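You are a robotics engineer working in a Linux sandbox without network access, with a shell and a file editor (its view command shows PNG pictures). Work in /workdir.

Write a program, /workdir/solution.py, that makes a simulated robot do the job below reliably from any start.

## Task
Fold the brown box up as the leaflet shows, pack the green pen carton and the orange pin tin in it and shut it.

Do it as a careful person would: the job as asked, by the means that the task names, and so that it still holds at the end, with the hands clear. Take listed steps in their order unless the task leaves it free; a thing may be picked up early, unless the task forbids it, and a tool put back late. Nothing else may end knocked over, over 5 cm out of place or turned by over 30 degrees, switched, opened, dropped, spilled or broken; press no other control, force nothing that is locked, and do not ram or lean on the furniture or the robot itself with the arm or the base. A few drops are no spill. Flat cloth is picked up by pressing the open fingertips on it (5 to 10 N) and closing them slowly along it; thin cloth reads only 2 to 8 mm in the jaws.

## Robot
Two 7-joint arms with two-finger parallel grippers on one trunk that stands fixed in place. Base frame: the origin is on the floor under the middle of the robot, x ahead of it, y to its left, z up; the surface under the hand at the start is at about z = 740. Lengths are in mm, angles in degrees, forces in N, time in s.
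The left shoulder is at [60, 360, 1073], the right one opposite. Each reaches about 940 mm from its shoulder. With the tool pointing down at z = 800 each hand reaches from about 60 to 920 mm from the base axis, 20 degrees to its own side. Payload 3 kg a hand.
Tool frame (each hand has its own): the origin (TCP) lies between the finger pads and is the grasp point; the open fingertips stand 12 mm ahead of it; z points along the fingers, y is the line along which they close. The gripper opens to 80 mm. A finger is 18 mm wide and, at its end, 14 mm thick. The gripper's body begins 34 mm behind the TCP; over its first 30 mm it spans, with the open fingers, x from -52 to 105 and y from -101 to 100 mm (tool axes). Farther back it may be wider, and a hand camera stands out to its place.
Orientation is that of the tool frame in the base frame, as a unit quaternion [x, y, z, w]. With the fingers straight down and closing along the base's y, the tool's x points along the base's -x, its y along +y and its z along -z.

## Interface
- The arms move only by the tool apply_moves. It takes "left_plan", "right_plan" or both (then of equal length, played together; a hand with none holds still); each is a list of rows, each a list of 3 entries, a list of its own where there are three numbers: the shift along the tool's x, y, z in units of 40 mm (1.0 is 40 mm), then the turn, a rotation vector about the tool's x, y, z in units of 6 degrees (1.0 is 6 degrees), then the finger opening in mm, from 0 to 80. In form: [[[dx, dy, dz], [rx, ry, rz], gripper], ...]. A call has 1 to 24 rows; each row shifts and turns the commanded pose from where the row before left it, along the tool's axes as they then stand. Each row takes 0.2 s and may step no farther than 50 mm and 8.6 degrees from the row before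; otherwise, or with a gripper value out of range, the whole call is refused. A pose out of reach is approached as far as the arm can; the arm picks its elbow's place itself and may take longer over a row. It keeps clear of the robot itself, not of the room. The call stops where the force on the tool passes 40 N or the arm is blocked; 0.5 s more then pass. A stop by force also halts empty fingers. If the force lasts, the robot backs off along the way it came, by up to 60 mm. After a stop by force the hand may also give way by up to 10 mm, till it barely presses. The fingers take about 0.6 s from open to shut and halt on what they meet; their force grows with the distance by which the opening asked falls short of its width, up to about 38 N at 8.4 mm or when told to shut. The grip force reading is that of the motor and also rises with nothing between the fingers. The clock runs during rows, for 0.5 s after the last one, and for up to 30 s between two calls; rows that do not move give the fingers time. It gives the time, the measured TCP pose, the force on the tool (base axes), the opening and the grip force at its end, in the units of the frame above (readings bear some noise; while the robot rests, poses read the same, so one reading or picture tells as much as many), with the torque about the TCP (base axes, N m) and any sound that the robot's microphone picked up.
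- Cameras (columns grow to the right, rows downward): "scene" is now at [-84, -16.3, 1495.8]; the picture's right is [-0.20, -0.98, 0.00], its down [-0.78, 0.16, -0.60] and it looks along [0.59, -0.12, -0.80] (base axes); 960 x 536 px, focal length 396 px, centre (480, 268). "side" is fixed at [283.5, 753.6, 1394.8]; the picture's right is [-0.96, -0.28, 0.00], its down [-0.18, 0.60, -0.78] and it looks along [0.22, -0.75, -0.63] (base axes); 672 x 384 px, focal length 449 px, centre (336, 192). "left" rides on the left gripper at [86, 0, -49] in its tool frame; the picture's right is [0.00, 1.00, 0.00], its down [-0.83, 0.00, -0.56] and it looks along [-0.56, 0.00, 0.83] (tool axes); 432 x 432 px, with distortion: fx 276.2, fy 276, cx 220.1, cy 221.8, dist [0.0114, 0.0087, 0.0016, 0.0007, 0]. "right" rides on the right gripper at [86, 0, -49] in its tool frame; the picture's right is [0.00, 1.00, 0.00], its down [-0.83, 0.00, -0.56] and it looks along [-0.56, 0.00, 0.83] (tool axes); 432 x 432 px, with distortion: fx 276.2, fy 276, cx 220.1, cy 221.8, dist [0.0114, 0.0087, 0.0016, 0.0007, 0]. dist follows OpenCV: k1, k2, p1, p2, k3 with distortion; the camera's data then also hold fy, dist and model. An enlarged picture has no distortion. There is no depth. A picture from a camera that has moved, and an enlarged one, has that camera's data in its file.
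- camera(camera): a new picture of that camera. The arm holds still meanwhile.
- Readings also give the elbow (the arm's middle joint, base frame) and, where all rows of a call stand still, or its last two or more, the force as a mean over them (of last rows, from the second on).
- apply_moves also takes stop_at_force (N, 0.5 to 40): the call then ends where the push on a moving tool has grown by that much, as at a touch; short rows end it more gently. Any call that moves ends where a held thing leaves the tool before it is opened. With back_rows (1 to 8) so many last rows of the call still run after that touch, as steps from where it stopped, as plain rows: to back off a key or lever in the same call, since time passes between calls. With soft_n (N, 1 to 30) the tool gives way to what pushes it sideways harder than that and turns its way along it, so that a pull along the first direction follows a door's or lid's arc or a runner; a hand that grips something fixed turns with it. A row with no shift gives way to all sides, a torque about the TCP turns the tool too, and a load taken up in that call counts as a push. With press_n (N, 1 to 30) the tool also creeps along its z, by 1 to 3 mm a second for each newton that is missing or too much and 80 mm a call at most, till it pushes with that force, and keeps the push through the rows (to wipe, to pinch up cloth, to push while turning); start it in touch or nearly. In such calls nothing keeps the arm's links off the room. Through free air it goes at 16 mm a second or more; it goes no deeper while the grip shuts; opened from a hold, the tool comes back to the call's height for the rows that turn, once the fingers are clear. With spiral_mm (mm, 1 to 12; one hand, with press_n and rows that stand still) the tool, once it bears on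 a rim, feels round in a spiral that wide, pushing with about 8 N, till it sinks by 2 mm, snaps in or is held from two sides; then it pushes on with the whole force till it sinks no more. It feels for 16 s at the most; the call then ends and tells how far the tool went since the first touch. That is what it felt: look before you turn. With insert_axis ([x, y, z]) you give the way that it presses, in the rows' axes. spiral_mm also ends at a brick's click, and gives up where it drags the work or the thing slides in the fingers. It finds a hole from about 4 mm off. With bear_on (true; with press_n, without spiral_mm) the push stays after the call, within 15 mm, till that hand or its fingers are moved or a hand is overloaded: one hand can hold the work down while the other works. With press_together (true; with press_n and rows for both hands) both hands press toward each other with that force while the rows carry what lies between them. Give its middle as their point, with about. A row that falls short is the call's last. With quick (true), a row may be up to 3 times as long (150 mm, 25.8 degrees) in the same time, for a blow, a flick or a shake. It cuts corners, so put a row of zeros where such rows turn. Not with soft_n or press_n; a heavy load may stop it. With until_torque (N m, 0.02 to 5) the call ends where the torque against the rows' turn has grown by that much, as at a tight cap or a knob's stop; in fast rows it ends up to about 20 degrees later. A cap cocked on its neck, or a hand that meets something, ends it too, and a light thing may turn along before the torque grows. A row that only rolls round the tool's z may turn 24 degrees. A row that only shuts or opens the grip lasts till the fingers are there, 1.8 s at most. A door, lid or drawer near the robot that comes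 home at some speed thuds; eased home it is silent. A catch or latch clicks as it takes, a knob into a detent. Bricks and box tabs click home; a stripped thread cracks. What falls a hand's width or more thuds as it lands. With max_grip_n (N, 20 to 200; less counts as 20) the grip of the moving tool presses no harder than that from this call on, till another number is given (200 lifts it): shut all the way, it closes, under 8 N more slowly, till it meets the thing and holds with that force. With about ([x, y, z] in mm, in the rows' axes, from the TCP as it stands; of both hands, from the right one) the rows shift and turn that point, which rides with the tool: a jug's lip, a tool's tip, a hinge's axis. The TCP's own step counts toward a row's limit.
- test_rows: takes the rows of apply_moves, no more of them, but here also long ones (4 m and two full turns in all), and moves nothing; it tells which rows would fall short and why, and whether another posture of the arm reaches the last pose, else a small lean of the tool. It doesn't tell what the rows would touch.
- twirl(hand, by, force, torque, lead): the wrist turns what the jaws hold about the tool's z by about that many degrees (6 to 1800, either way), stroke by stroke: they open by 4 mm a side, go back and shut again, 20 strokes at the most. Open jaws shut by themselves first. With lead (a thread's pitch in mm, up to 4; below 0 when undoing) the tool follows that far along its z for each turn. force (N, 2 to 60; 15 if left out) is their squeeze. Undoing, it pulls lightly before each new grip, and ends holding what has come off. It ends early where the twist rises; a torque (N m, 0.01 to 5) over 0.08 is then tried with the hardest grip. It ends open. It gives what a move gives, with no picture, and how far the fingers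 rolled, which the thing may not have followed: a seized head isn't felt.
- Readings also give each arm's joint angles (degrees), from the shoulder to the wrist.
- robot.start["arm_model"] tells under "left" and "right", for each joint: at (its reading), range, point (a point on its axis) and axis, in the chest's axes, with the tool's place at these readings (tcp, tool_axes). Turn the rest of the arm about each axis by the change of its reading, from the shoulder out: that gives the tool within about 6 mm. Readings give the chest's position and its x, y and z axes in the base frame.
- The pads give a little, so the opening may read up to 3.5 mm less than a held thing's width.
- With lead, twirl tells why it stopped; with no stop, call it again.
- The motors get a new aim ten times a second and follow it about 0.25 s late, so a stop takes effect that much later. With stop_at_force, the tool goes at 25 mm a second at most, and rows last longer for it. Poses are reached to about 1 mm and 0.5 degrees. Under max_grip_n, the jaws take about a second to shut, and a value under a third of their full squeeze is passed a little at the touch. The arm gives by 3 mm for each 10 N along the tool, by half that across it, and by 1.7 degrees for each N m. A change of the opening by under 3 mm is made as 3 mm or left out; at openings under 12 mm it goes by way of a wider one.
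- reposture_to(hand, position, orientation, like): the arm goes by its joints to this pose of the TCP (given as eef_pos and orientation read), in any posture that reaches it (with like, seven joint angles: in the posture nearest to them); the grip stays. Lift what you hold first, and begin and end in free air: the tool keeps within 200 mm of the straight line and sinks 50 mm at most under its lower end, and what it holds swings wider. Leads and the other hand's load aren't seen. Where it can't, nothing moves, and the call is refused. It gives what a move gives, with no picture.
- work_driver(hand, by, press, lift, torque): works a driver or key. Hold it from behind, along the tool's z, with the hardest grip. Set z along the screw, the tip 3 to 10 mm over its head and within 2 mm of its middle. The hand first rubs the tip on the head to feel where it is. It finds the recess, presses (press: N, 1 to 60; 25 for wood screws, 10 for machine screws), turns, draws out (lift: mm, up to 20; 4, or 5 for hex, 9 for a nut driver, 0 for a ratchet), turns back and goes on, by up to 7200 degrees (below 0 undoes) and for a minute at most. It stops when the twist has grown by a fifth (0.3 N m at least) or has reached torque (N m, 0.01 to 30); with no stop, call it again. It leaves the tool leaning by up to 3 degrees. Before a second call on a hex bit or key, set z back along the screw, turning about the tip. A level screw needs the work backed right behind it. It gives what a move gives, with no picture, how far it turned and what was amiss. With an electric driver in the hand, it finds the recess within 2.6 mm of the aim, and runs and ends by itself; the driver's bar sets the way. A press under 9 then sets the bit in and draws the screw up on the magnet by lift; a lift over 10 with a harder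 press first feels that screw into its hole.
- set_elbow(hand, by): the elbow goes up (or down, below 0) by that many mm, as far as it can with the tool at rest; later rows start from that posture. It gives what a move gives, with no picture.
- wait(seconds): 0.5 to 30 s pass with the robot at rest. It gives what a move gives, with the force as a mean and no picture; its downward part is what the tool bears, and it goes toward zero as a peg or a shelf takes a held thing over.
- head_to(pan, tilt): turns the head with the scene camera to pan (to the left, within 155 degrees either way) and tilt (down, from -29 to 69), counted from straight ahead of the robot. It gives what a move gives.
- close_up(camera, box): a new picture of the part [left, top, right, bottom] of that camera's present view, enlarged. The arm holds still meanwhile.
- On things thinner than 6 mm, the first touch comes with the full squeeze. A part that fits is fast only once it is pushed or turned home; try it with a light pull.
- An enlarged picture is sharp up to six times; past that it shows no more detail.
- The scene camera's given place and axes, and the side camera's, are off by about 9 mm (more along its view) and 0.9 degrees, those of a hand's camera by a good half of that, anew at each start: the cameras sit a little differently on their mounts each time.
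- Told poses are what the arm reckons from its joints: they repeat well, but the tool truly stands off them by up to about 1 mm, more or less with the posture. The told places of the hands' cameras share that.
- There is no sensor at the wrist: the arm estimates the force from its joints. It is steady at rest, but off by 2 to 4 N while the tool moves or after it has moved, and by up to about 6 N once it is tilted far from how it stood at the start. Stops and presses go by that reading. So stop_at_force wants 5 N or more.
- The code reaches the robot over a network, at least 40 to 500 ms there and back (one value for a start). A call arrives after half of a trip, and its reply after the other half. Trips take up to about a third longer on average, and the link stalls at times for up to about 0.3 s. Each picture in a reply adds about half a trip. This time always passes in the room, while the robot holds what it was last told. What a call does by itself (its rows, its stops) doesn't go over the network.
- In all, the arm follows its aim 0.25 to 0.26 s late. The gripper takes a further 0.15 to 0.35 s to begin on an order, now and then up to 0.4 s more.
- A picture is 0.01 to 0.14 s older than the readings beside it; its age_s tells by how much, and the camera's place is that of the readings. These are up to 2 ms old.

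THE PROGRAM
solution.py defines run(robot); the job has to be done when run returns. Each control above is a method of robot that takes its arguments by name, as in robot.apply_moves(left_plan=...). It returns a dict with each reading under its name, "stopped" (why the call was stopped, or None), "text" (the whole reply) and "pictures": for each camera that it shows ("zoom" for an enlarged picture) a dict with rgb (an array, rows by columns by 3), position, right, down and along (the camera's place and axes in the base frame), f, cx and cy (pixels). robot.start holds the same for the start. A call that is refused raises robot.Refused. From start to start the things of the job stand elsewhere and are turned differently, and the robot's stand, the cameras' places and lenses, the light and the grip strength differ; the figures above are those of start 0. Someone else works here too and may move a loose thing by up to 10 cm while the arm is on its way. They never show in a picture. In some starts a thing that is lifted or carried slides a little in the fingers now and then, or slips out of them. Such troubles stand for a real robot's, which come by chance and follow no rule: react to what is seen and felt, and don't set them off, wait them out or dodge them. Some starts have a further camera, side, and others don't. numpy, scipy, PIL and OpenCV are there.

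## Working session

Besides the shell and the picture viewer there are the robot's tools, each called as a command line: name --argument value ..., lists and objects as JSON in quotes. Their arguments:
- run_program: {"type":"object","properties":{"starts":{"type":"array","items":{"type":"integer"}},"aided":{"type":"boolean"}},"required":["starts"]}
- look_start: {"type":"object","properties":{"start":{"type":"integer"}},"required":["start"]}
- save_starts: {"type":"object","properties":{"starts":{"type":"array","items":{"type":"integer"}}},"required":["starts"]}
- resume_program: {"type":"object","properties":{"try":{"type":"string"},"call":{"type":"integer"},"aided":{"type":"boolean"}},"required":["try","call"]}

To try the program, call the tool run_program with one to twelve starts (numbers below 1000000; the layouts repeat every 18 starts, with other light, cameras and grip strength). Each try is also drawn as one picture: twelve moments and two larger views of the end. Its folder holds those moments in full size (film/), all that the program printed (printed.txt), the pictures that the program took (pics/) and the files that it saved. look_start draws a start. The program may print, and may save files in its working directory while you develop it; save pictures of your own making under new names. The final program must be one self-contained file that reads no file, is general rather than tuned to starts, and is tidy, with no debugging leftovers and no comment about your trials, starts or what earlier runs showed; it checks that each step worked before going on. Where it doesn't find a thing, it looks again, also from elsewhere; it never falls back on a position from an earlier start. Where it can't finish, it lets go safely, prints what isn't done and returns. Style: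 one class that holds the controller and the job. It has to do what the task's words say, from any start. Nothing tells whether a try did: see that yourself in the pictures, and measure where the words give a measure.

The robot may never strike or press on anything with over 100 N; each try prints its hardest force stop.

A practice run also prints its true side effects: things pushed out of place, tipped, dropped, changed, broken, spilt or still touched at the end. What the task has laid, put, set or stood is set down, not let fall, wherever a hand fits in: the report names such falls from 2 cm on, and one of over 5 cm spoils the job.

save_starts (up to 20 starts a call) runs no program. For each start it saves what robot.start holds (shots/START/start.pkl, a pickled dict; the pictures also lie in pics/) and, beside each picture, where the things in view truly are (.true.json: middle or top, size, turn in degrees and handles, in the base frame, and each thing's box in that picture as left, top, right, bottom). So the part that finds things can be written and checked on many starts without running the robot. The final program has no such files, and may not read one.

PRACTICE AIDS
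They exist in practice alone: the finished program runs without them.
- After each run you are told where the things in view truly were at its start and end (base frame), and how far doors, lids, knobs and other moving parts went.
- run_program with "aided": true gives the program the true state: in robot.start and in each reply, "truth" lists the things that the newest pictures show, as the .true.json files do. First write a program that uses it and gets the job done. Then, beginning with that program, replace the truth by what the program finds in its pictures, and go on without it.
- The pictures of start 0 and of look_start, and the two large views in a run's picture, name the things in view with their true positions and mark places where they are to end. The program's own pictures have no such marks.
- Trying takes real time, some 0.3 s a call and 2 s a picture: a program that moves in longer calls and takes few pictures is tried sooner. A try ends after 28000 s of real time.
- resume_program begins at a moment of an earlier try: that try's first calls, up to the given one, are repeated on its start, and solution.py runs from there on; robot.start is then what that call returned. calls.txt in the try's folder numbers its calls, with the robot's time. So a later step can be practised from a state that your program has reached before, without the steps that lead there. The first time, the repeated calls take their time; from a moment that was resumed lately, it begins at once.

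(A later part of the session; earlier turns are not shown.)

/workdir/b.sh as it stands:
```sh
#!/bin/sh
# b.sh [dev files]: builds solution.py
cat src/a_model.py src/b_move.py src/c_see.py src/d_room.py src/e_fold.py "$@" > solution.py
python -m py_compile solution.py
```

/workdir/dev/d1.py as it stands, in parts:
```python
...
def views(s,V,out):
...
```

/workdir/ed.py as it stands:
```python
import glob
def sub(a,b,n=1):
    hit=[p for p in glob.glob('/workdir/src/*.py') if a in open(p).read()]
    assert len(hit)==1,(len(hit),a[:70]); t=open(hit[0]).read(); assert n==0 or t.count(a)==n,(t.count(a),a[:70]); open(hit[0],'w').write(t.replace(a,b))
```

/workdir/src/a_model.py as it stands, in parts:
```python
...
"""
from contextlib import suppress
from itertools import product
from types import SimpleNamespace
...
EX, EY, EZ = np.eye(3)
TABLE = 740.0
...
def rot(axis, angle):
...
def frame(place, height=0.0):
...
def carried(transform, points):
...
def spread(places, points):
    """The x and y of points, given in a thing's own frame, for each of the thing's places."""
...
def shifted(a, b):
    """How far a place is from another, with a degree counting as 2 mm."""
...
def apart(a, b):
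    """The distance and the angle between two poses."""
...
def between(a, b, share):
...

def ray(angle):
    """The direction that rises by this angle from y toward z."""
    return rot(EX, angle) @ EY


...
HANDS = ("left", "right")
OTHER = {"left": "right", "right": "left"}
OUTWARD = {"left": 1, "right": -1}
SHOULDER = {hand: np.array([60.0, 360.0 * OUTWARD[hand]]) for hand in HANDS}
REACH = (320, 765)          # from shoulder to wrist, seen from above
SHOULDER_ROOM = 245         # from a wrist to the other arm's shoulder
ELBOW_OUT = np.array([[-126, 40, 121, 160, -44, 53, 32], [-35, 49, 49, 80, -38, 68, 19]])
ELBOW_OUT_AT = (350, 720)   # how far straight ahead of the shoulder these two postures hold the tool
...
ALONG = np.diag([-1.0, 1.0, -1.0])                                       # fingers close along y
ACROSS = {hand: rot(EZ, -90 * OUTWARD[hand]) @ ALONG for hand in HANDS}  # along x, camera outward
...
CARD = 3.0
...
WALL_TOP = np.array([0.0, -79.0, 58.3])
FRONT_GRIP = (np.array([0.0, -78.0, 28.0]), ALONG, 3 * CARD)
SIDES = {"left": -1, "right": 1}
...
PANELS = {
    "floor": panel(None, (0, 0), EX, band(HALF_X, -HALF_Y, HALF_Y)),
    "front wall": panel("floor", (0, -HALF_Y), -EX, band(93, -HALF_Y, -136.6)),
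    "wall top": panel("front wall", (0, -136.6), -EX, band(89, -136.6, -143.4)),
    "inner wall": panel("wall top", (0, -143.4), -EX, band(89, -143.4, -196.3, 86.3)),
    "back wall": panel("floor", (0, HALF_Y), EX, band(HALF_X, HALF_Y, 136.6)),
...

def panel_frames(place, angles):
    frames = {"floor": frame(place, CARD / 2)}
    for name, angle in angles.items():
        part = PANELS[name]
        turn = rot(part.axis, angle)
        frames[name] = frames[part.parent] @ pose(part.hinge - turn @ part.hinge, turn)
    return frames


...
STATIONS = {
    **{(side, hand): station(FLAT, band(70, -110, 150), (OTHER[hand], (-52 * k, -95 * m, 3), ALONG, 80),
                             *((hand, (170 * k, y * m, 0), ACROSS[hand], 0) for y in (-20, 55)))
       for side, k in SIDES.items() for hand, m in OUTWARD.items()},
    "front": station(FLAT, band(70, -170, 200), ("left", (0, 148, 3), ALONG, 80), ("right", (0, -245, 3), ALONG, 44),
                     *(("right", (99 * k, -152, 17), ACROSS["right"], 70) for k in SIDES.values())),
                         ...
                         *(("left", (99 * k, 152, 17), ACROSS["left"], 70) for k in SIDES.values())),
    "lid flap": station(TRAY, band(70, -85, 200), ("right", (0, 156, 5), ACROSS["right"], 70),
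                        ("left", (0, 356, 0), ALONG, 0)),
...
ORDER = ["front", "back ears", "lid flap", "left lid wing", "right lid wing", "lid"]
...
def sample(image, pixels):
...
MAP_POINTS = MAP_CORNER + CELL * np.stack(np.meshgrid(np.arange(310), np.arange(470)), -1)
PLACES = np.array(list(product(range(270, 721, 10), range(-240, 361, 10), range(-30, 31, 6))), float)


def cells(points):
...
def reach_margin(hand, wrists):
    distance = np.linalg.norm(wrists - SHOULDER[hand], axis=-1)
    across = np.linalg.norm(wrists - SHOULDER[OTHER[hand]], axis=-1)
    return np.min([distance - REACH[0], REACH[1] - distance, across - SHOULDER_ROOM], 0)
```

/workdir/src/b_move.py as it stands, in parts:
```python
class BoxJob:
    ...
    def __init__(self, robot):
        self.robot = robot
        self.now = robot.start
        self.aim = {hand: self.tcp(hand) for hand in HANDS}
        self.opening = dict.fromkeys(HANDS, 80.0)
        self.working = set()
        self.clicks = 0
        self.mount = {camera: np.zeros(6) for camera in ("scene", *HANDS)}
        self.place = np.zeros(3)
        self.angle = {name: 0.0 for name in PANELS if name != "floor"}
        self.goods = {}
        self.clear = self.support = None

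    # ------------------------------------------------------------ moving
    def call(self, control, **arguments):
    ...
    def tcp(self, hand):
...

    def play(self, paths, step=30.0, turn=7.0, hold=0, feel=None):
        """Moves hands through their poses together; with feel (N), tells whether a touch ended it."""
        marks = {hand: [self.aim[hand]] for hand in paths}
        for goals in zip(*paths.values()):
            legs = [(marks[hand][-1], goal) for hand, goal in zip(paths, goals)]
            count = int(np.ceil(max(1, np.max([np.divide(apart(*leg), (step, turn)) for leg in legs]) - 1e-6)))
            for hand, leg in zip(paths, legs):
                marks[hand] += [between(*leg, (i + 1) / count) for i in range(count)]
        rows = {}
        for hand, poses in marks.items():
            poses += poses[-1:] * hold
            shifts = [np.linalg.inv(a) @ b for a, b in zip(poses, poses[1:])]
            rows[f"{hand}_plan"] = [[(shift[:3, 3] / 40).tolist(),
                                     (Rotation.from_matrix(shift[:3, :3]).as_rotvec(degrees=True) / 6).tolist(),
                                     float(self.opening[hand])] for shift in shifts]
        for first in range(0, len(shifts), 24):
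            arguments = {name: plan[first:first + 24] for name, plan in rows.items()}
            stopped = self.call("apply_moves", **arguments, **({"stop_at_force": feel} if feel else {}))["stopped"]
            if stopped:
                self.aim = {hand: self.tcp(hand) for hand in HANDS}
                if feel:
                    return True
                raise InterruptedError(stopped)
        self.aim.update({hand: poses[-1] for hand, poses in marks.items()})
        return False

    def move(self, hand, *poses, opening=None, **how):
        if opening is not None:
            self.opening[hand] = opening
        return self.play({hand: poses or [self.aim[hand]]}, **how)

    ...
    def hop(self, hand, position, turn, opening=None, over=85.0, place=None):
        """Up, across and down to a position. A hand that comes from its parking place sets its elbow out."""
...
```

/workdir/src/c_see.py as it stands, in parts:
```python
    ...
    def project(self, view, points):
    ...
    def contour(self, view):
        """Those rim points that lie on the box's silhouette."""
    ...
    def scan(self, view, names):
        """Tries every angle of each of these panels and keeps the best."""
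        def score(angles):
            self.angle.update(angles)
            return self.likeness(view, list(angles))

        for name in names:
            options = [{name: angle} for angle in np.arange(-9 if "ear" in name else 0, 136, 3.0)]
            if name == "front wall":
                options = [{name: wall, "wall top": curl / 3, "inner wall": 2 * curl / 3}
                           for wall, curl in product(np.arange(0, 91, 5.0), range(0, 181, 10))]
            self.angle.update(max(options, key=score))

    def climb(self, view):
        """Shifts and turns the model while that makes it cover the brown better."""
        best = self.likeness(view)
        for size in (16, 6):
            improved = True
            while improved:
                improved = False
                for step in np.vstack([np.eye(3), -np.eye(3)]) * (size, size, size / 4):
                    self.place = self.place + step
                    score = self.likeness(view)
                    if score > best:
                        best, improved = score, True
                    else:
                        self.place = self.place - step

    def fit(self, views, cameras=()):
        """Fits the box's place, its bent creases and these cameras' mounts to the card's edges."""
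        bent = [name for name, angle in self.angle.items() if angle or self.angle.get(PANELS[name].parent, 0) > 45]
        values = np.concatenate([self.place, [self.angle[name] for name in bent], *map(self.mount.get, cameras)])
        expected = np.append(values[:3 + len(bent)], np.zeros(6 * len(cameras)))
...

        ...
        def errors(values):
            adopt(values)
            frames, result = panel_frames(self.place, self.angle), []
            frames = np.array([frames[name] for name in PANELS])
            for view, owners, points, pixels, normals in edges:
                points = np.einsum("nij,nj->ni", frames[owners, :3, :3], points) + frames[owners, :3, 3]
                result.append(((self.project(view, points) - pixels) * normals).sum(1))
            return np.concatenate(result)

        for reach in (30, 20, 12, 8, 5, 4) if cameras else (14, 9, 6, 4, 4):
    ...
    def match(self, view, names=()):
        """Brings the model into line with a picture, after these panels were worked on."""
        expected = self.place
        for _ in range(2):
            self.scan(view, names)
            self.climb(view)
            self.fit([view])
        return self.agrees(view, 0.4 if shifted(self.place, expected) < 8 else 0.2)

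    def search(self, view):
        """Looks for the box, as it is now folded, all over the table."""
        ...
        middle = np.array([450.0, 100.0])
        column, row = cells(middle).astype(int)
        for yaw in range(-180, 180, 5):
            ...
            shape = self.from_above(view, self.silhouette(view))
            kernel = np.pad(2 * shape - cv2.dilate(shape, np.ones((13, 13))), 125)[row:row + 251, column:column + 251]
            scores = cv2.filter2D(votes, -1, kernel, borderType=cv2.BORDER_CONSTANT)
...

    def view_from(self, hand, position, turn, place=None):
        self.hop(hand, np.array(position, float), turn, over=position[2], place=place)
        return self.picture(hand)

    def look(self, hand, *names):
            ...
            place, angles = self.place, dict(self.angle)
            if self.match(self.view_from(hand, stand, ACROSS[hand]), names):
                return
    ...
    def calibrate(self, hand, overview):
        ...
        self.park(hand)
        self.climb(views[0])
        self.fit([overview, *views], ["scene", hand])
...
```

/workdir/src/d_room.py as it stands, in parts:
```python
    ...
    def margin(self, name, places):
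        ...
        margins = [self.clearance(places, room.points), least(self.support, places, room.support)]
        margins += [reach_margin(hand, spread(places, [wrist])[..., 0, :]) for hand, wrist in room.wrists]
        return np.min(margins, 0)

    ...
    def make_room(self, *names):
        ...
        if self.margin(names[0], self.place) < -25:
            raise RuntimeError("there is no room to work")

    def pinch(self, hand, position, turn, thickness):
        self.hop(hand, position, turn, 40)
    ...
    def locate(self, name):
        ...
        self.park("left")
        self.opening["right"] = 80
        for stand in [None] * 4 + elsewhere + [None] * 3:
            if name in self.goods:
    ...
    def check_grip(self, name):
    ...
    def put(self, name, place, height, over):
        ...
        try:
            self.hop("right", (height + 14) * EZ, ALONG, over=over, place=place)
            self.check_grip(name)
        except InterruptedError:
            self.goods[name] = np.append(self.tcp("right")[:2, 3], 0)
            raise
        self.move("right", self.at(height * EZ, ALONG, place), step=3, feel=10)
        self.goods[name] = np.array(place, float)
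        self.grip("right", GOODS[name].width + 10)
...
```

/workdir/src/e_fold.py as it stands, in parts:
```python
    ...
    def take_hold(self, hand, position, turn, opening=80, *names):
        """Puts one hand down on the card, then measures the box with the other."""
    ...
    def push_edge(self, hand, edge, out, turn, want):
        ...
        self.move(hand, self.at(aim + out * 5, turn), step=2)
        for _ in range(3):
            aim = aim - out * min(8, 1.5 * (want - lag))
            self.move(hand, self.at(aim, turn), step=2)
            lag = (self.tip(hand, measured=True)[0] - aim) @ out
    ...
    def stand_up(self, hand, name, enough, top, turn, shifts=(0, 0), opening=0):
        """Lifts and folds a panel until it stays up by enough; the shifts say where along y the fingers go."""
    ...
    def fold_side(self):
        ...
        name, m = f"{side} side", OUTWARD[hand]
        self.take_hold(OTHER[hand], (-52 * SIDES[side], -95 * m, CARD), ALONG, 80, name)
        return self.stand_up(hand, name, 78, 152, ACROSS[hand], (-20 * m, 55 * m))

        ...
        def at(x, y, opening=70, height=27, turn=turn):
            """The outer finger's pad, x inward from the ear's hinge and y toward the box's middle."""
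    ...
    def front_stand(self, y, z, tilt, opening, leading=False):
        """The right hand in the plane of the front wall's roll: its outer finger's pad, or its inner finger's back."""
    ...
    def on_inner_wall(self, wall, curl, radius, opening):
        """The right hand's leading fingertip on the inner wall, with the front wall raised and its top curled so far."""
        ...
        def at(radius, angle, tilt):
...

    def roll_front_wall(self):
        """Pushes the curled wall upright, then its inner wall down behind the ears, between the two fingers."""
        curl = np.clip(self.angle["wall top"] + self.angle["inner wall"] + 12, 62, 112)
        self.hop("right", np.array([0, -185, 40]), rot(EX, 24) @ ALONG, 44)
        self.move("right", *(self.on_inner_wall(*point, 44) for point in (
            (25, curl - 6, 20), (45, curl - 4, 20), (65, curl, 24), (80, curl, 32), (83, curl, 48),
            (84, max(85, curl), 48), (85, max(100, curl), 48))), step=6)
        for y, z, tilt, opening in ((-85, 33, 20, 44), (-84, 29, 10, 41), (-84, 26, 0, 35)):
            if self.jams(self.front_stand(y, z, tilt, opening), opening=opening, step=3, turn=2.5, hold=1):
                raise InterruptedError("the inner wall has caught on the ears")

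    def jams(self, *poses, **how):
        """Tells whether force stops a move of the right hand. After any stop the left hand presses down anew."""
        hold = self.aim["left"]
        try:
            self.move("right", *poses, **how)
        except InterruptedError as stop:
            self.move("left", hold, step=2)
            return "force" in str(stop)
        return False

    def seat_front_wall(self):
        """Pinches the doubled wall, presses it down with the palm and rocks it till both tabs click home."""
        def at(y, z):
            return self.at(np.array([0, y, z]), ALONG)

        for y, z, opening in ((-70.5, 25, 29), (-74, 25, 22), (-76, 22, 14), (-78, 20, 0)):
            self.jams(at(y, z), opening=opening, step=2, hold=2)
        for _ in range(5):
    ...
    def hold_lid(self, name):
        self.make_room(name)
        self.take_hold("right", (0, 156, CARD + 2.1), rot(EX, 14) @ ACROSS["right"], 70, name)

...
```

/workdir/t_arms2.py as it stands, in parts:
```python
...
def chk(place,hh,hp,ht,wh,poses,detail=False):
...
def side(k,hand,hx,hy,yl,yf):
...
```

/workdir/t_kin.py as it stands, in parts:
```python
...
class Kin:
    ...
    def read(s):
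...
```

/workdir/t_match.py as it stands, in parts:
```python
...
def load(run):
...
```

View /workdir/m0.png

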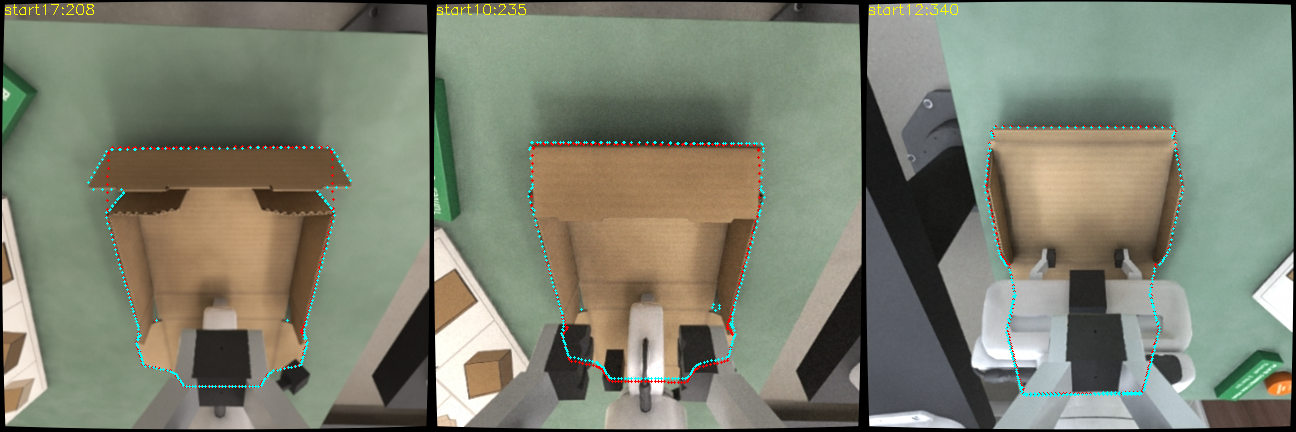

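```bash
cd /workdir && cp -r src /tmp/src_057 && cat > /tmp/e1.py <<'E'
from ed import sub
import re
t=open('src/c_see.py').read()
a=t.index('    def climb(self, view):'); b=t.index('    def fit(self, views')
t=t[:a]+'''    def placed(self, owners, points):
        """Points, each given on its own panel, in the base frame."""
        frames = panel_frames(self.place, self.angle)
        frames = np.array([frames[name] for name in PANELS])[owners]
        return np.einsum("nij,nj->ni", frames[:, :3, :3], points) + frames[:, :3, 3]

    def align(self, view, names=(), width=4):
        """Takes the nearby place that has the most of the outline on edges, leaving out what hangs on these panels."""
        owners, points, _, normals = self.contour(view)
        steady = np.array([not hangs_on(name, names) for name in PANELS])[owners]
        points = carried(np.linalg.inv(frame(self.place)), self.placed(owners, points)[steady])
        places = self.place + NEARBY
        pixels = self.project(view, np.insert(spread(places, points), 2, points[:, 2] + TABLE, axis=2))
        inside, outside = (sample(view.vote, pixels + out * normals[steady]) for out in (-width, width))
        self.place = places[np.argmax((inside - outside).sum(1) - 0.15 * shifted(places, self.place))]

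'''+t[b:]
open('src/c_see.py','w').write(t)
sub('''            frames, result = panel_frames(self.place, self.angle), []
            frames = np.array([frames[name] for name in PANELS])
            for view, owners, points, pixels, normals in edges:
                points = np.einsum("nij,nj->ni", frames[owners, :3, :3], points) + frames[owners, :3, 3]
                result.append(((self.project(view, points) - pixels) * normals).sum(1))
            return np.concatenate(result)
''','''            return np.concatenate([((self.project(view, self.placed(owners, points)) - pixels) * normals).sum(1)
                                   for view, owners, points, pixels, normals in edges])
''')
sub('''        expected = self.place
        for _ in range(2):
            self.scan(view, names)
            self.climb(view)
            self.fit([view])
''','''        expected = self.place
        self.align(view, names)
        for _ in range(2):
            self.scan(view, names)
            self.fit([view])
''')
sub('self.climb(views[0])','self.align(views[0], width=10)')
sub('''wall, "wall top": curl / 3, "inner wall": 2 * curl / 3}
                           for wall, curl in product(np.arange(0, 91, 5.0), range(0, 181, 10))]''','''wall, "wall top": 0.25 * curl, "inner wall": 0.75 * curl}
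                           for wall, curl in product(np.arange(0, 91, 3.0), range(0, 181, 6))]''')
sub('''def panel_frames(place, angles):''','''def hangs_on(name, names):
    return name is not None and (name in names or hangs_on(PANELS[name].parent, names))


def panel_frames(place, angles):''')
sub('''range(-30, 31, 6))), float)
''','''range(-30, 31, 6))), float)
NEARBY = np.array(list(product(range(-40, 41, 4), range(-40, 41, 4), np.arange(-6, 6.1, 1.5))))
''')
E
PYTHONPATH=. python /tmp/e1.py && ./b.sh dev/log.py && time python t_match.py 057_start10 057_start17 057_start6 057_start12 2>&1 | cut -c1-200
```

```text
start10 268 r ['FW', 'LS', 'RS'] NO [ 0.4  1.5 -0. ] FW=-5 | . | NO [ 1.2  1.6 -0. ] FW=-5
start10 276 r ['FW', 'RFE', 'LFE', 'RS', 'LS'] [0.9 1.  0. ] RFE=-39 | [0.9 1.  0. ] RFE=-39 | [0.2 1.  0. ] RFE=-39
start10 283 r ['FW', 'RFE', 'LFE', 'RS', 'LS'] [0.9 1.  0. ] RFE=-39 | [0.9 1.  0. ] RFE=-39 | [0.9 1.  0. ] RFE=-39
start10 290 r ['FW', 'LFE', 'RFE', 'LS', 'RS'] [1.2 1.1 0.1] RFE=-39 | [1.2 1.1 0.1] RFE=-39 | [0.7 1.1 0. ] RFE=-39
start17 248 r ['FW', 'LS'] NO [ 4.5 -0.8  0.1] LS=-10 | NO [ 4.5 -0.8  0.1] LS=-10 | NO [ 4.5 -0.8  0.1] LS=-10
start17 256 r ['FW', 'LS', 'RS'] [-0.9 -0.6 -0.2] C=100 | [-0.9 -0.6 -0.2] C=100 | [-0.2 -0.5 -0.2] C=100
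start17 263 r ['FW', 'LS', 'RS'] [-1.1 -0.8 -0.2] C=100 | [-1.1 -0.8 -0.2] C=100 | [-1.  -0.8 -0.2] C=100
start17 270 r ['FW', 'LS', 'RS'] [-1.1 -0.9 -0.3] C=100 | [-1.1 -0.9 -0.3] C=100 | [ 0.8 -0.7 -0. ] C=100
start6 228 r ['FW', 'LS', 'RS'] NO [ 7.9 -8.2  0.3] C=98 | [-0.6 -7.2  0.4] C=-9 | .
start12 213 r ['FW'] [ 0.5  0.2 -0.1] C=-23 | [ 0.5  0.2 -0.1] C=-23 | [ 0.5  0.2 -0.1] C=-23
start12 262 l [] . | NO [ 1.1 -1.1  0.1] LF=-9 | NO [ 1.1 -1.1  0.1] LF=-9
start12 322 l [] . | NO [ 0.3  2.1 -0.1] LBE=-3 | NO [ 0.3  2.1 -0.1] LBE=-3
start12 332 l ['RLW'] . | NO [ 0.5  1.5 -0. ] RLW=-4 | NO [ 0.5  1.6 -0.1] RLW=-3
start12 340 l ['RLW'] . | NO [-0.1  0.9 -0.1] LBE=-3 | NO [-0.1  1.  -0.1] LBE=-3
96 accepted wrong [7 8 7] rejected [3 5 6] time 0.7101201059089766
real	1m42.988s
user	3m21.799s
sys	0m2.240s
```

```bash
cd /workdir && cat > /tmp/e2.py <<'E'
from ed import sub
t=open('src/b_move.py').read()
a=t.index('    def play(self, paths'); b=t.index('    def move(self, hand, *poses')
t=t[:a]+'''    def send(self, marks, feel):
        """Plays one row for each of these poses. Returns how many were done, and why no more."""
        for first in range(0, len(next(iter(marks.values()))), 24):
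            arguments = {"stop_at_force": feel} if feel else {}
            for hand, poses in marks.items():
                poses = [self.aim[hand], *poses[first:first + 24]]
                arguments[f"{hand}_plan"] = [row(a, b, self.opening[hand]) for a, b in zip(poses, poses[1:])]
                self.aim[hand] = poses[-1]
            reply = self.call("apply_moves", **arguments)
            if reply["stopped"]:
                self.aim = {hand: self.tcp(hand) for hand in HANDS}
                return first + int(re.search(r"row (\\d+)|$", reply["stopped"])[1] or 1) - 1, reply["stopped"]
            for hand in marks:
                if f"{hand} hand out of reach" in reply["text"] and apart(self.aim[hand], self.tcp(hand))[0] > 8:
                    goal, self.aim[hand] = self.aim[hand], self.tcp(hand)
                    if goal[2, 3] < TABLE + 120:
                        self.dead_ends.append((self.station, self.place))
                        return first, f"the {hand} hand falls short"
        return 0, None

    def play(self, paths, step=30.0, turn=7.0, hold=0, feel=None):
        """Moves hands through their poses together; with feel (N), tells whether a touch ended it.

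        Card that slides between the fingers is reported as a thing let go, and the move then goes on.
        """
        for _ in range(8):
            aims, marks = dict(self.aim), {hand: [self.aim[hand]] for hand in paths}
            for goals in zip(*paths.values()):
                legs = [(marks[hand][-1], goal) for hand, goal in zip(paths, goals)]
                count = int(np.ceil(max(1, np.max([np.divide(apart(*leg), (step, turn)) for leg in legs]) - 1e-6)))
                for hand, leg in zip(paths, legs):
                    marks[hand] += [between(*leg, (i + 1) / count) for i in range(count)]
            marks = {hand: poses[1:] + poses[-1:] * hold for hand, poses in marks.items()}
            done, stopped = self.send(marks, feel)
            if not stopped or (feel and "force" in stopped):
                return bool(stopped)
            if self.carrying or "held thing" not in stopped:
                break
            count = len(next(iter(marks.values())))
            paths, hold = {hand: marks.get(hand, [aims[hand]] * count)[done:] for hand in HANDS}, 0
        raise InterruptedError(stopped)

'''+t[b:]
open('src/b_move.py','w').write(t)
sub('from contextlib import suppress\n','import re\nfrom contextlib import suppress\n')
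sub('''def ray(angle):''','''def row(a, b, opening):
    """The row of apply_moves that leads from one pose of the tool to another."""
    shift = np.linalg.inv(a) @ b
    turn = Rotation.from_matrix(shift[:3, :3]).as_rotvec(degrees=True)
    return [(shift[:3, 3] / 40).tolist(), (turn / 6).tolist(), float(opening)]


def ray(angle):''')
sub('''        self.working = set()
''','''        self.working = set()
        self.carrying = False
''')
sub('''        self.clear = self.support = None
''','''        self.clear = self.support = self.station = None
        self.dead_ends = []
        self.curl = (56, 64)
''')
sub("column, row = cells(middle).astype(int)","left, top = cells(middle).astype(int)")
sub("[row:row + 251, column:column + 251]","[top:top + 251, left:left + 251]")
# look with closed fingers
sub('''    def view_from(self, hand, position, turn, place=None):
        self.hop(hand, np.array(position, float), turn, over=position[2], place=place)
''','''    def view_from(self, hand, position, turn, opening=80, place=None):
        self.hop(hand, np.array(position, float), turn, opening, over=position[2], place=place)
''')
sub("self.view_from(hand, stand, ACROSS[hand]), names)","self.view_from(hand, stand, ACROSS[hand], 0), names)")
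sub('''        self.opening["right"] = 80
''','')
# carrying
sub('''        try:
            self.hop("right", (height + 14) * EZ, ALONG, over=over, place=place)
            self.check_grip(name)
        except InterruptedError:
            self.goods[name] = np.append(self.tcp("right")[:2, 3], 0)
            raise
''','''        self.carrying = True
        try:
            self.hop("right", (height + 14) * EZ, ALONG, over=over, place=place)
            self.check_grip(name)
        finally:
            self.carrying = False
            self.goods[name] = np.append(self.tcp("right")[:2, 3], 0)
''')
# margins
sub('''        margins += [reach_margin(hand, spread(places, [wrist])[..., 0, :]) for hand, wrist in room.wrists]
''','''        wrists = [(hand, spread(places, [wrist])[..., 0, :]) for hand, wrist in room.wrists]
        margins += [reach_margin(hand, wrist) for hand, wrist in wrists]
        margins += [arm_margin(hand, wrist, point) for (hand, wrist), (other, point) in product(wrists, wrists)
                    if other != hand]
        margins += [shifted(places, place) - 50 for step, place in self.dead_ends if step == name]
''')
sub('''    return np.min([distance - REACH[0], REACH[1] - distance, across - SHOULDER_ROOM], 0)
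''','''    return np.min([distance - REACH[0], REACH[1] - distance, across - SHOULDER_ROOM], 0)


def arm_margin(hand, wrists, points):
    """How well the other arm's wrist, at these points, keeps clear of this arm."""
    arm, toward = wrists - SHOULDER[hand], points - SHOULDER[hand]
    share = np.clip((arm * toward).sum(-1) / (arm * arm).sum(-1), 0, 1)
    return np.linalg.norm(toward - share[..., None] * arm, axis=-1) - ARM_ROOM
''')
sub('''ELBOW_OUT = ''','''ARM_ROOM = 105              # from a wrist to the other arm, seen from above
ELBOW_OUT = ''')
sub('''        for _ in range(3):
            route = self.route(names)
''','''        self.station = None
        for _ in range(3):
            route = self.route(names)
''')
sub('''            raise RuntimeError("there is no room to work")
''','''            raise RuntimeError("there is no room to work")
        self.station = names[0]
''')
sub('''(OTHER[hand], (-52 * k, -95 * m, 3), ALONG, 80),
                             *((hand, (170 * k, y * m, 0), ACROSS[hand], 0) for y in (-20, 55)))''','''(OTHER[hand], (-52 * k, -95 * m, 3), ALONG, 80),
                             (hand, (135 * k, 0, 42), rot(EY, -12 * k) @ ACROSS[hand], 0),
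                             *((hand, (170 * k, y * m, 0), ACROSS[hand], 0) for y in (0, 55)))''')
sub('''        self.take_hold(OTHER[hand], (-52 * SIDES[side], -95 * m, CARD), ALONG, 80, name)
        return self.stand_up(hand, name, 78, 152, ACROSS[hand], (-20 * m, 55 * m))''','''        self.take_hold(OTHER[hand], (-(75 if len(flat) > 1 else 52) * SIDES[side], -95 * m, CARD), ALONG, 80, name)
        return self.stand_up(hand, name, 78, 152, ACROSS[hand], (0, 55 * m))''')
sub('''FRONT_GRIP = ''','''LID_HOLD = (np.array([0.0, 156.0, CARD + 2.1]), rot(EX, 14) @ ACROSS["right"], 70)
FRONT_GRIP = ''')
sub('''("right", (0, 156, 5), ACROSS["right"], 70),''','''("right", *LID_HOLD),''',2)
sub('''self.take_hold("right", (0, 156, CARD + 2.1), rot(EX, 14) @ ACROSS["right"], 70, name)''','''self.take_hold("right", *LID_HOLD, name)''')
# roll
t=open('src/e_fold.py').read()
a=t.index('    def roll_front_wall(self):'); b=t.index('    def seat_front_wall(self):')
t=t[:a]+'''    def roll_front_wall(self):
        """Pushes the curled wall upright, then its inner wall down behind the ears, between the two fingers."""
        curl = np.clip(self.angle["wall top"] + self.angle["inner wall"], *self.curl) + 10
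        self.hop("right", np.array([0, -185, 40]), rot(EX, 24) @ ALONG, 44)
        self.move("right", *(self.on_inner_wall(*point, 44)
                             for point in ((25, curl - 6, 20), (45, curl - 4, 20), (65, curl, 24))), step=6)
        for goal in [*(self.on_inner_wall(*point, 44) for point in (
                (75, curl, 29), (80, curl, 32), (83, curl, 48), (84, max(85, curl), 48), (85, max(100, curl), 48))),
                self.front_stand(-88, 33, 20, 44)]:
            self.move("right", goal, step=4, turn=2.5)
            if apart(goal, self.tcp("right"))[0] > 5.5:
                raise InterruptedError("the inner wall has caught on the ears")
        self.curl = (75, 100)
        for y, z, tilt, opening in ((-87, 29, 10, 41), (-84, 26, 0, 35)):
            self.move("right", self.front_stand(y, z, tilt, opening), opening=opening, step=3, turn=2.5, hold=1)

    def press(self, *poses, **how):
        """A move of the right hand that may end at the force limit; the left hand then holds down anew."""
        hold = self.aim["left"]
        try:
            self.move("right", *poses, **how)
        except InterruptedError:
            self.move("left", hold, step=2)

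'''+t[b:]
t=t.replace('self.jams(at(y, z), opening=opening','self.move("right", at(y, z), opening=opening').replace('self.jams(','self.press(')
open('src/e_fold.py','w').write(t)
E
PYTHONPATH=. python /tmp/e2.py && ./b.sh dev/log.py && python t_plan.py | cut -c1-210
```

```text
0 [574.  65. -14.] [14, 5, -67, -59] | LSR 5 [490.  80. -18.] RSR 31 F 83 BE 75 LF 56 LLW 33 [490.  80.   0.] RLW 40 L 18 | [ 672. -192.   30.] 45 33 20|  moved 11.0
1 [479.  23.   1.] [40, 40, 40, 40] | LSR 40 RSR 40 F 37 BE 32 LF 37 [500. -90.   0.] LLW 34 RLW 32 L 18 | |  moved -63.0
2 [463. 215. -18.] [-62, -49, -57, -29] | RSR -29 [460.  20.   0.] LSR 46 F 35 BE 35 LF 59 [530. -60.   6.] LLW 29 [400. -60.   0.] RLW 31 L 18 | [684. -96.  75.] 22 16 13| [ 768. -132.   45.] 108 26 10 moved -
3 [418. 165.   2.] [-83, 24, 41, -1] | LSR 24 [490. 110. -18.] RSR 41 F 54 BE 54 LF 33 LLW 33 [480. 100.   0.] RLW 31 L 18 | [684. -48.  45.] 33 37 21| [756. -84. -30.] 106 38 16 moved -18.0
4 [413.  92. -17.] [-55, 7, -38, -25] | LSR 7 [340. -10.   0.] RSR 36 [430.   0.   0.] F 22 BE 22 LF 50 [ 360. -200.    0.] LLW 34 RLW 37 [ 390. -210.    0.] L 18 | [ 588. -264.   30.] 30 42 21| [ 684. -300.  1
5 [493. 136.   8.] [2, 37, 4, -30] | LSR 37 [470.  40.   0.] RSR 32 F 78 BE 33 LF 82 [ 480. -110.    0.] LLW 31 RLW 28 L 18 | [ 780. -180.    0.] 99 32 21|  moved -18.0
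6 [535. 147.  23.] [24, 54, 16, -88] | LSR 54 [490.  60.   0.] RSR 33 F 30 BE 43 LF 88 [570. -10.  12.] LLW 31 RLW 32 L 18 | [756. -72.  30.] 16 18 12| [732.   0. -15.] 7 116 3 moved -9.0
7 [574. 239.   0.] [7, -4, -51, -144] | LSR -4 [540. -20.   0.] RSR 31 F 43 BE 54 LF 93 LLW 33 [500. -20.   0.] RLW 35 L 18 | [ 768. -132.   75.] 32 28 21| [756. -36.  75.] 3 170 -5 moved -42.0
8 [538. 124. -23.] [31, -35, -65, -58] | LSL 31 [ 500. -120.    0.] RSR 35 F 32 BE 29 LF 61 LLW 53 [470. -80.   0.] RLW 31 L 16 | [ 792. -144.  105.] 67 34 2|  moved -41.0
9 [372. 118.   0.] [-85, 36, 49, -21] | LSR 36 [440.   0.   0.] RSR 38 F 30 BE 30 LF 60 [ 440. -150.    0.] LLW 33 RLW 35 L 18 | [ 648. -204.   30.] 37 33 38| [672. -84.   0.] 24 179 17 moved -17.0
10 [418. 260. -17.] [-118, -66, -14, -7] | RSR -7 [500. 100.   0.] LSR 30 F 65 BE 38 LF 51 [540. -20.   0.] LLW 32 [450. -20.   0.] RLW 31 L 18 | [708. -36.  75.] 31 31 39| [756. -96. -30.] 86 17 8 moved -56.0
11 [427. 126.   6.] [-45, 39, -50, -58] | LSR 39 [370. -60.   0.] RSR 32 [450. -30.   6.] F 31 BE 25 LF 35 [ 440. -130.   18.] LLW 31 RLW 30 [ 440. -130.    0.] L 18 | [ 672. -156.   90.] 38 55 37| [ 756. -132.
12 [441. 186. -11.] [-79, -9, -51, -50] | LSR -9 [440.  10.   0.] RSR 29 F 36 BE 22 LF 60 [ 500. -100.   12.] LLW 32 [370. -50.   0.] RLW 31 [390. -50.   0.] L 18 | [ 672. -120.   75.] 31 37 20| [756. -96. -30.
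13 [410. 121. -18.] [-75, -3, 20, 36] | RSR 36 [530. -40.   0.] LSR 29 F 29 BE 25 LF 29 LLW 29 [440. -80.   0.] RLW 32 L 18 | [ 732. -144.   90.] 33 31 32| [732. -24.  60.] 27 194 14 moved -58.0
14 [580.  28. -13.] [59, 13, -35, -35] | LSL 59 [500. -80.   0.] RSR 29 F 31 BE 54 LF 64 LLW 28 RLW 64 L 18 | [ 780. -144.   90.] 49 67 13|  moved 14.0
15 [449.   3. -20.] [30, 16, 31, 65] | RSR 65 LSR 16 [530. -40.   0.] F 63 BE 105 LF 133 LLW 32 RLW 55 L 18 | [ 732. -180.   60.] 18 27 16| [732. -24.   0.] 27 227 12 moved -27.0
16 [478. 103.  -8.] [-7, 16, 30, 31] | RSR 31 LSR 16 F 67 BE 33 LF 54 [ 490. -100.    0.] LLW 32 RLW 33 L 18 | [ 732. -180.    0.] 69 35 20|  moved -28.0
17 [448. 276. -13.] [-93, -61, -12, -50] | RSL -12 [490.  80.   0.] LSR 31 F 31 BE 31 LF 31 [580.   0.  18.] LLW 29 RLW 28 L 18 | [756. -60.  30.] 21 21 2| [312. -96. -30.] 7 9 45 moved -53.0
0.7903134822845459
```

```bash
cd /workdir && cat > t_arms3.py <<'E'
from t_arms2 import *
rng=np.random.default_rng(0); D=[]
while len(D)<500:
    P=(rng.uniform(380,640),rng.uniform(-100,300),rng.uniform(-28,28)); k=rng.choice((-1,1)); hand=str(rng.choice(HANDS))
    room=STATIONS[('left' if k<0 else 'right',hand)]
    if min(reach_margin(h,spread(P,[w])[0]) for h,w in room.wrists)<-10: continue
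    hh,hp,ht,wh,poses=side(k,hand,rng.choice((52,75)),95,rng.choice((-20,0)),55); c,ok=chk(P,hh,hp,ht,wh,poses[:3])
    H=spread(P,[hp])[0]; p,t=poses[2]; W=spread(P,[np.array(p)-220*t[:,2]])[0]
    def loc(h,A,B):
        u=SHOULDER[h]-A; L=np.linalg.norm(u); u/=L; v=np.array([-u[1],u[0]])*OUTWARD[h]; return [(B-A)@u,(B-A)@v,L]
    D.append((*loc(hh,H,W),*loc(wh,W,H),c.min()))
D=np.array(D); np.save('/tmp/arms.npy',D)
def model(q):
    d=lambda X:np.hypot(X[:,0]-q[0],X[:,1]-q[1]-q[4]*(X[:,2]-600))
    return np.minimum(np.minimum(d(D[:,:3]),d(D[:,3:6])+q[3])-q[2],32)
for free in (5,4,3):
    r=least_squares(lambda q:model(np.r_[q,np.zeros(5-free)])-np.minimum(D[:,6],32),[100,10,110,0,0][:free]); print(r.x.round(2),np.percentile(r.fun[D[:,6]<25],[0,10,50,90,100]).round())
E
python t_arms3.py
```

```text
[111.3   0.5 104.2   9.    0.2] [-4. -2. -0.  3.  6.]
[118.   14.4  90.8  12.9] [-24. -12.   3.  21.  38.]
[112.4   6.7  96.4] [-24. -13.   3.  23.  39.]
```

```bash
cd /workdir && cat > /tmp/e3.py <<'E'
from ed import sub
t=open('src/a_model.py').read()
t=t[:t.index('def arm_margin')]+'''def arm_margin(hand, wrists, points):
    """How well the other arm's wrist, at these points, keeps clear of the bulge at the end of this forearm."""
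    back = SHOULDER[hand] - wrists
    length = np.linalg.norm(back, axis=-1, keepdims=True)
    inward = OUTWARD[hand] * back[..., ::-1] * (-1, 1)
    return np.linalg.norm(wrists + (111 * back + 0.2 * (length - 600) * inward) / length - points, axis=-1) - 106
'''
open('src/a_model.py','w').write(t)
sub('''ARM_ROOM = 105              # from a wrist to the other arm, seen from above
''','')
sub('(-52 * k, -95 * m, 3)','(-60 * k, -95 * m, 3)')
sub('(75 if len(flat) > 1 else 52)','(78 if len(flat) > 1 else 60)')
E
PYTHONPATH=. python /tmp/e3.py && ./b.sh dev/log.py && cat > /tmp/t.py <<'E'
from t_plan import *
for i in range(18):
    tr={t['name']:t for t in json.load(open(f'shots/{i}/pics/000_scene.true.json'))['things']}; P=np.array([*tr['brown box']['centre'][:2],tr['brown box']['yaw']],float); o=[]
    for c in product(SIDES,HANDS):
        W=[(h,spread(P,[w])[0]) for h,w in STATIONS[c].wrists]
        o.append('%s r%4.0f a%4.0f'%(c[0][0]+c[1][0],min(reach_margin(h,w) for h,w in W),min(arm_margin(h,w,p) for (h,w),(g,p) in product(W,W) if g!=h)))
    print(i,P,' | '.join(o))
for n in ORDER:
    for P in ((400,0,0),(500,80,0),(500,-100,12),(570,0,18),(450,50,-15)):
        W=[(h,spread(np.array(P,float),[w])[0]) for h,w in STATIONS[n].wrists]; print('%4.0f'%min(arm_margin(h,w,p) for (h,w),(g,p) in product(W,W) if g!=h),end=' ')
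    print(n)
E
PYTHONPATH=. python /tmp/t.py
```

```text
Traceback (most recent call last):
  File "/tmp/t.py", line 1, in <module>
    from t_plan import *
  File "/workdir/t_plan.py", line 1, in <module>
    import pickle,sys,time,json,numpy as np,cv2
ModuleNotFoundError: No module named 'cv2'
```

```bash
cd /workdir && cp /tmp/t.py t_tmp.py && python t_tmp.py
```

```text
0 [574.  65. -14.] ll r  94 a  73 | lr r 131 a   1 | rl r   7 a   7 | rr r -15 a  64
1 [479.  23.   1.] ll r  58 a  61 | lr r  90 a  62 | rl r  88 a  60 | rr r  61 a  58
2 [463. 215. -18.] ll r -62 a 110 | lr r  13 a  -2 | rl r 139 a  15 | rr r  -4 a  96
3 [418. 165.   2.] ll r -83 a  78 | lr r  30 a  60 | rl r 167 a  67 | rr r  -8 a  70
4 [413.  92. -17.] ll r -55 a 120 | lr r  45 a  33 | rl r 144 a  43 | rr r  41 a 107
5 [493. 136.   8.] ll r   2 a  46 | lr r 117 a  60 | rl r 131 a  61 | rr r -30 a  41
6 [535. 147.  23.] ll r  45 a   1 | lr r 151 a  81 | rl r 117 a  76 | rr r -88 a   1
7 [574. 239.   0.] ll r   1 a  44 | lr r  31 a   6 | rl r  70 a  15 | rr r-144 a  36
8 [538. 124. -23.] ll r  43 a 103 | lr r 112 a -14 | rl r  62 a  -3 | rr r   5 a  91
9 [372. 118.   0.] ll r -85 a  95 | lr r  36 a  77 | rl r 138 a  82 | rr r -28 a  86
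10 [418. 260. -17.] ll r-118 a 116 | lr r -43 a  -1 | rl r  78 a  20 | rr r  -7 a 102
11 [427. 126.   6.] ll r -45 a  67 | lr r  75 a  74 | rl r 179 a  76 | rr r  11 a  61
12 [441. 186. -11.] ll r -79 a 101 | lr r  12 a  22 | rl r 152 a  36 | rr r  14 a  89
13 [410. 121. -18.] ll r -75 a 122 | lr r  20 a  27 | rl r 163 a  40 | rr r  28 a 109
14 [580.  28. -13.] ll r 118 a  67 | lr r 114 a   5 | rl r -14 a   8 | rr r  -5 a  60
15 [449.   3. -20.] ll r  30 a 114 | lr r 105 a  25 | rl r  77 a  31 | rr r 121 a 103
16 [478. 103.  -8.] ll r  -7 a  85 | lr r  97 a  33 | rl r 115 a  40 | rr r  32 a  76
17 [448. 276. -13.] ll r -93 a 101 | lr r -18 a  -3 | rl r 104 a  17 | rr r -50 a  88
 262  244  200  180  234 front
 193  160  165  144  143 back ears
 220  182  222  203  158 lid flap
 139  113  100   72  145 left lid wing
  79   43  100   87   26 right lid wing
 121  106   89   73   99 lid
```

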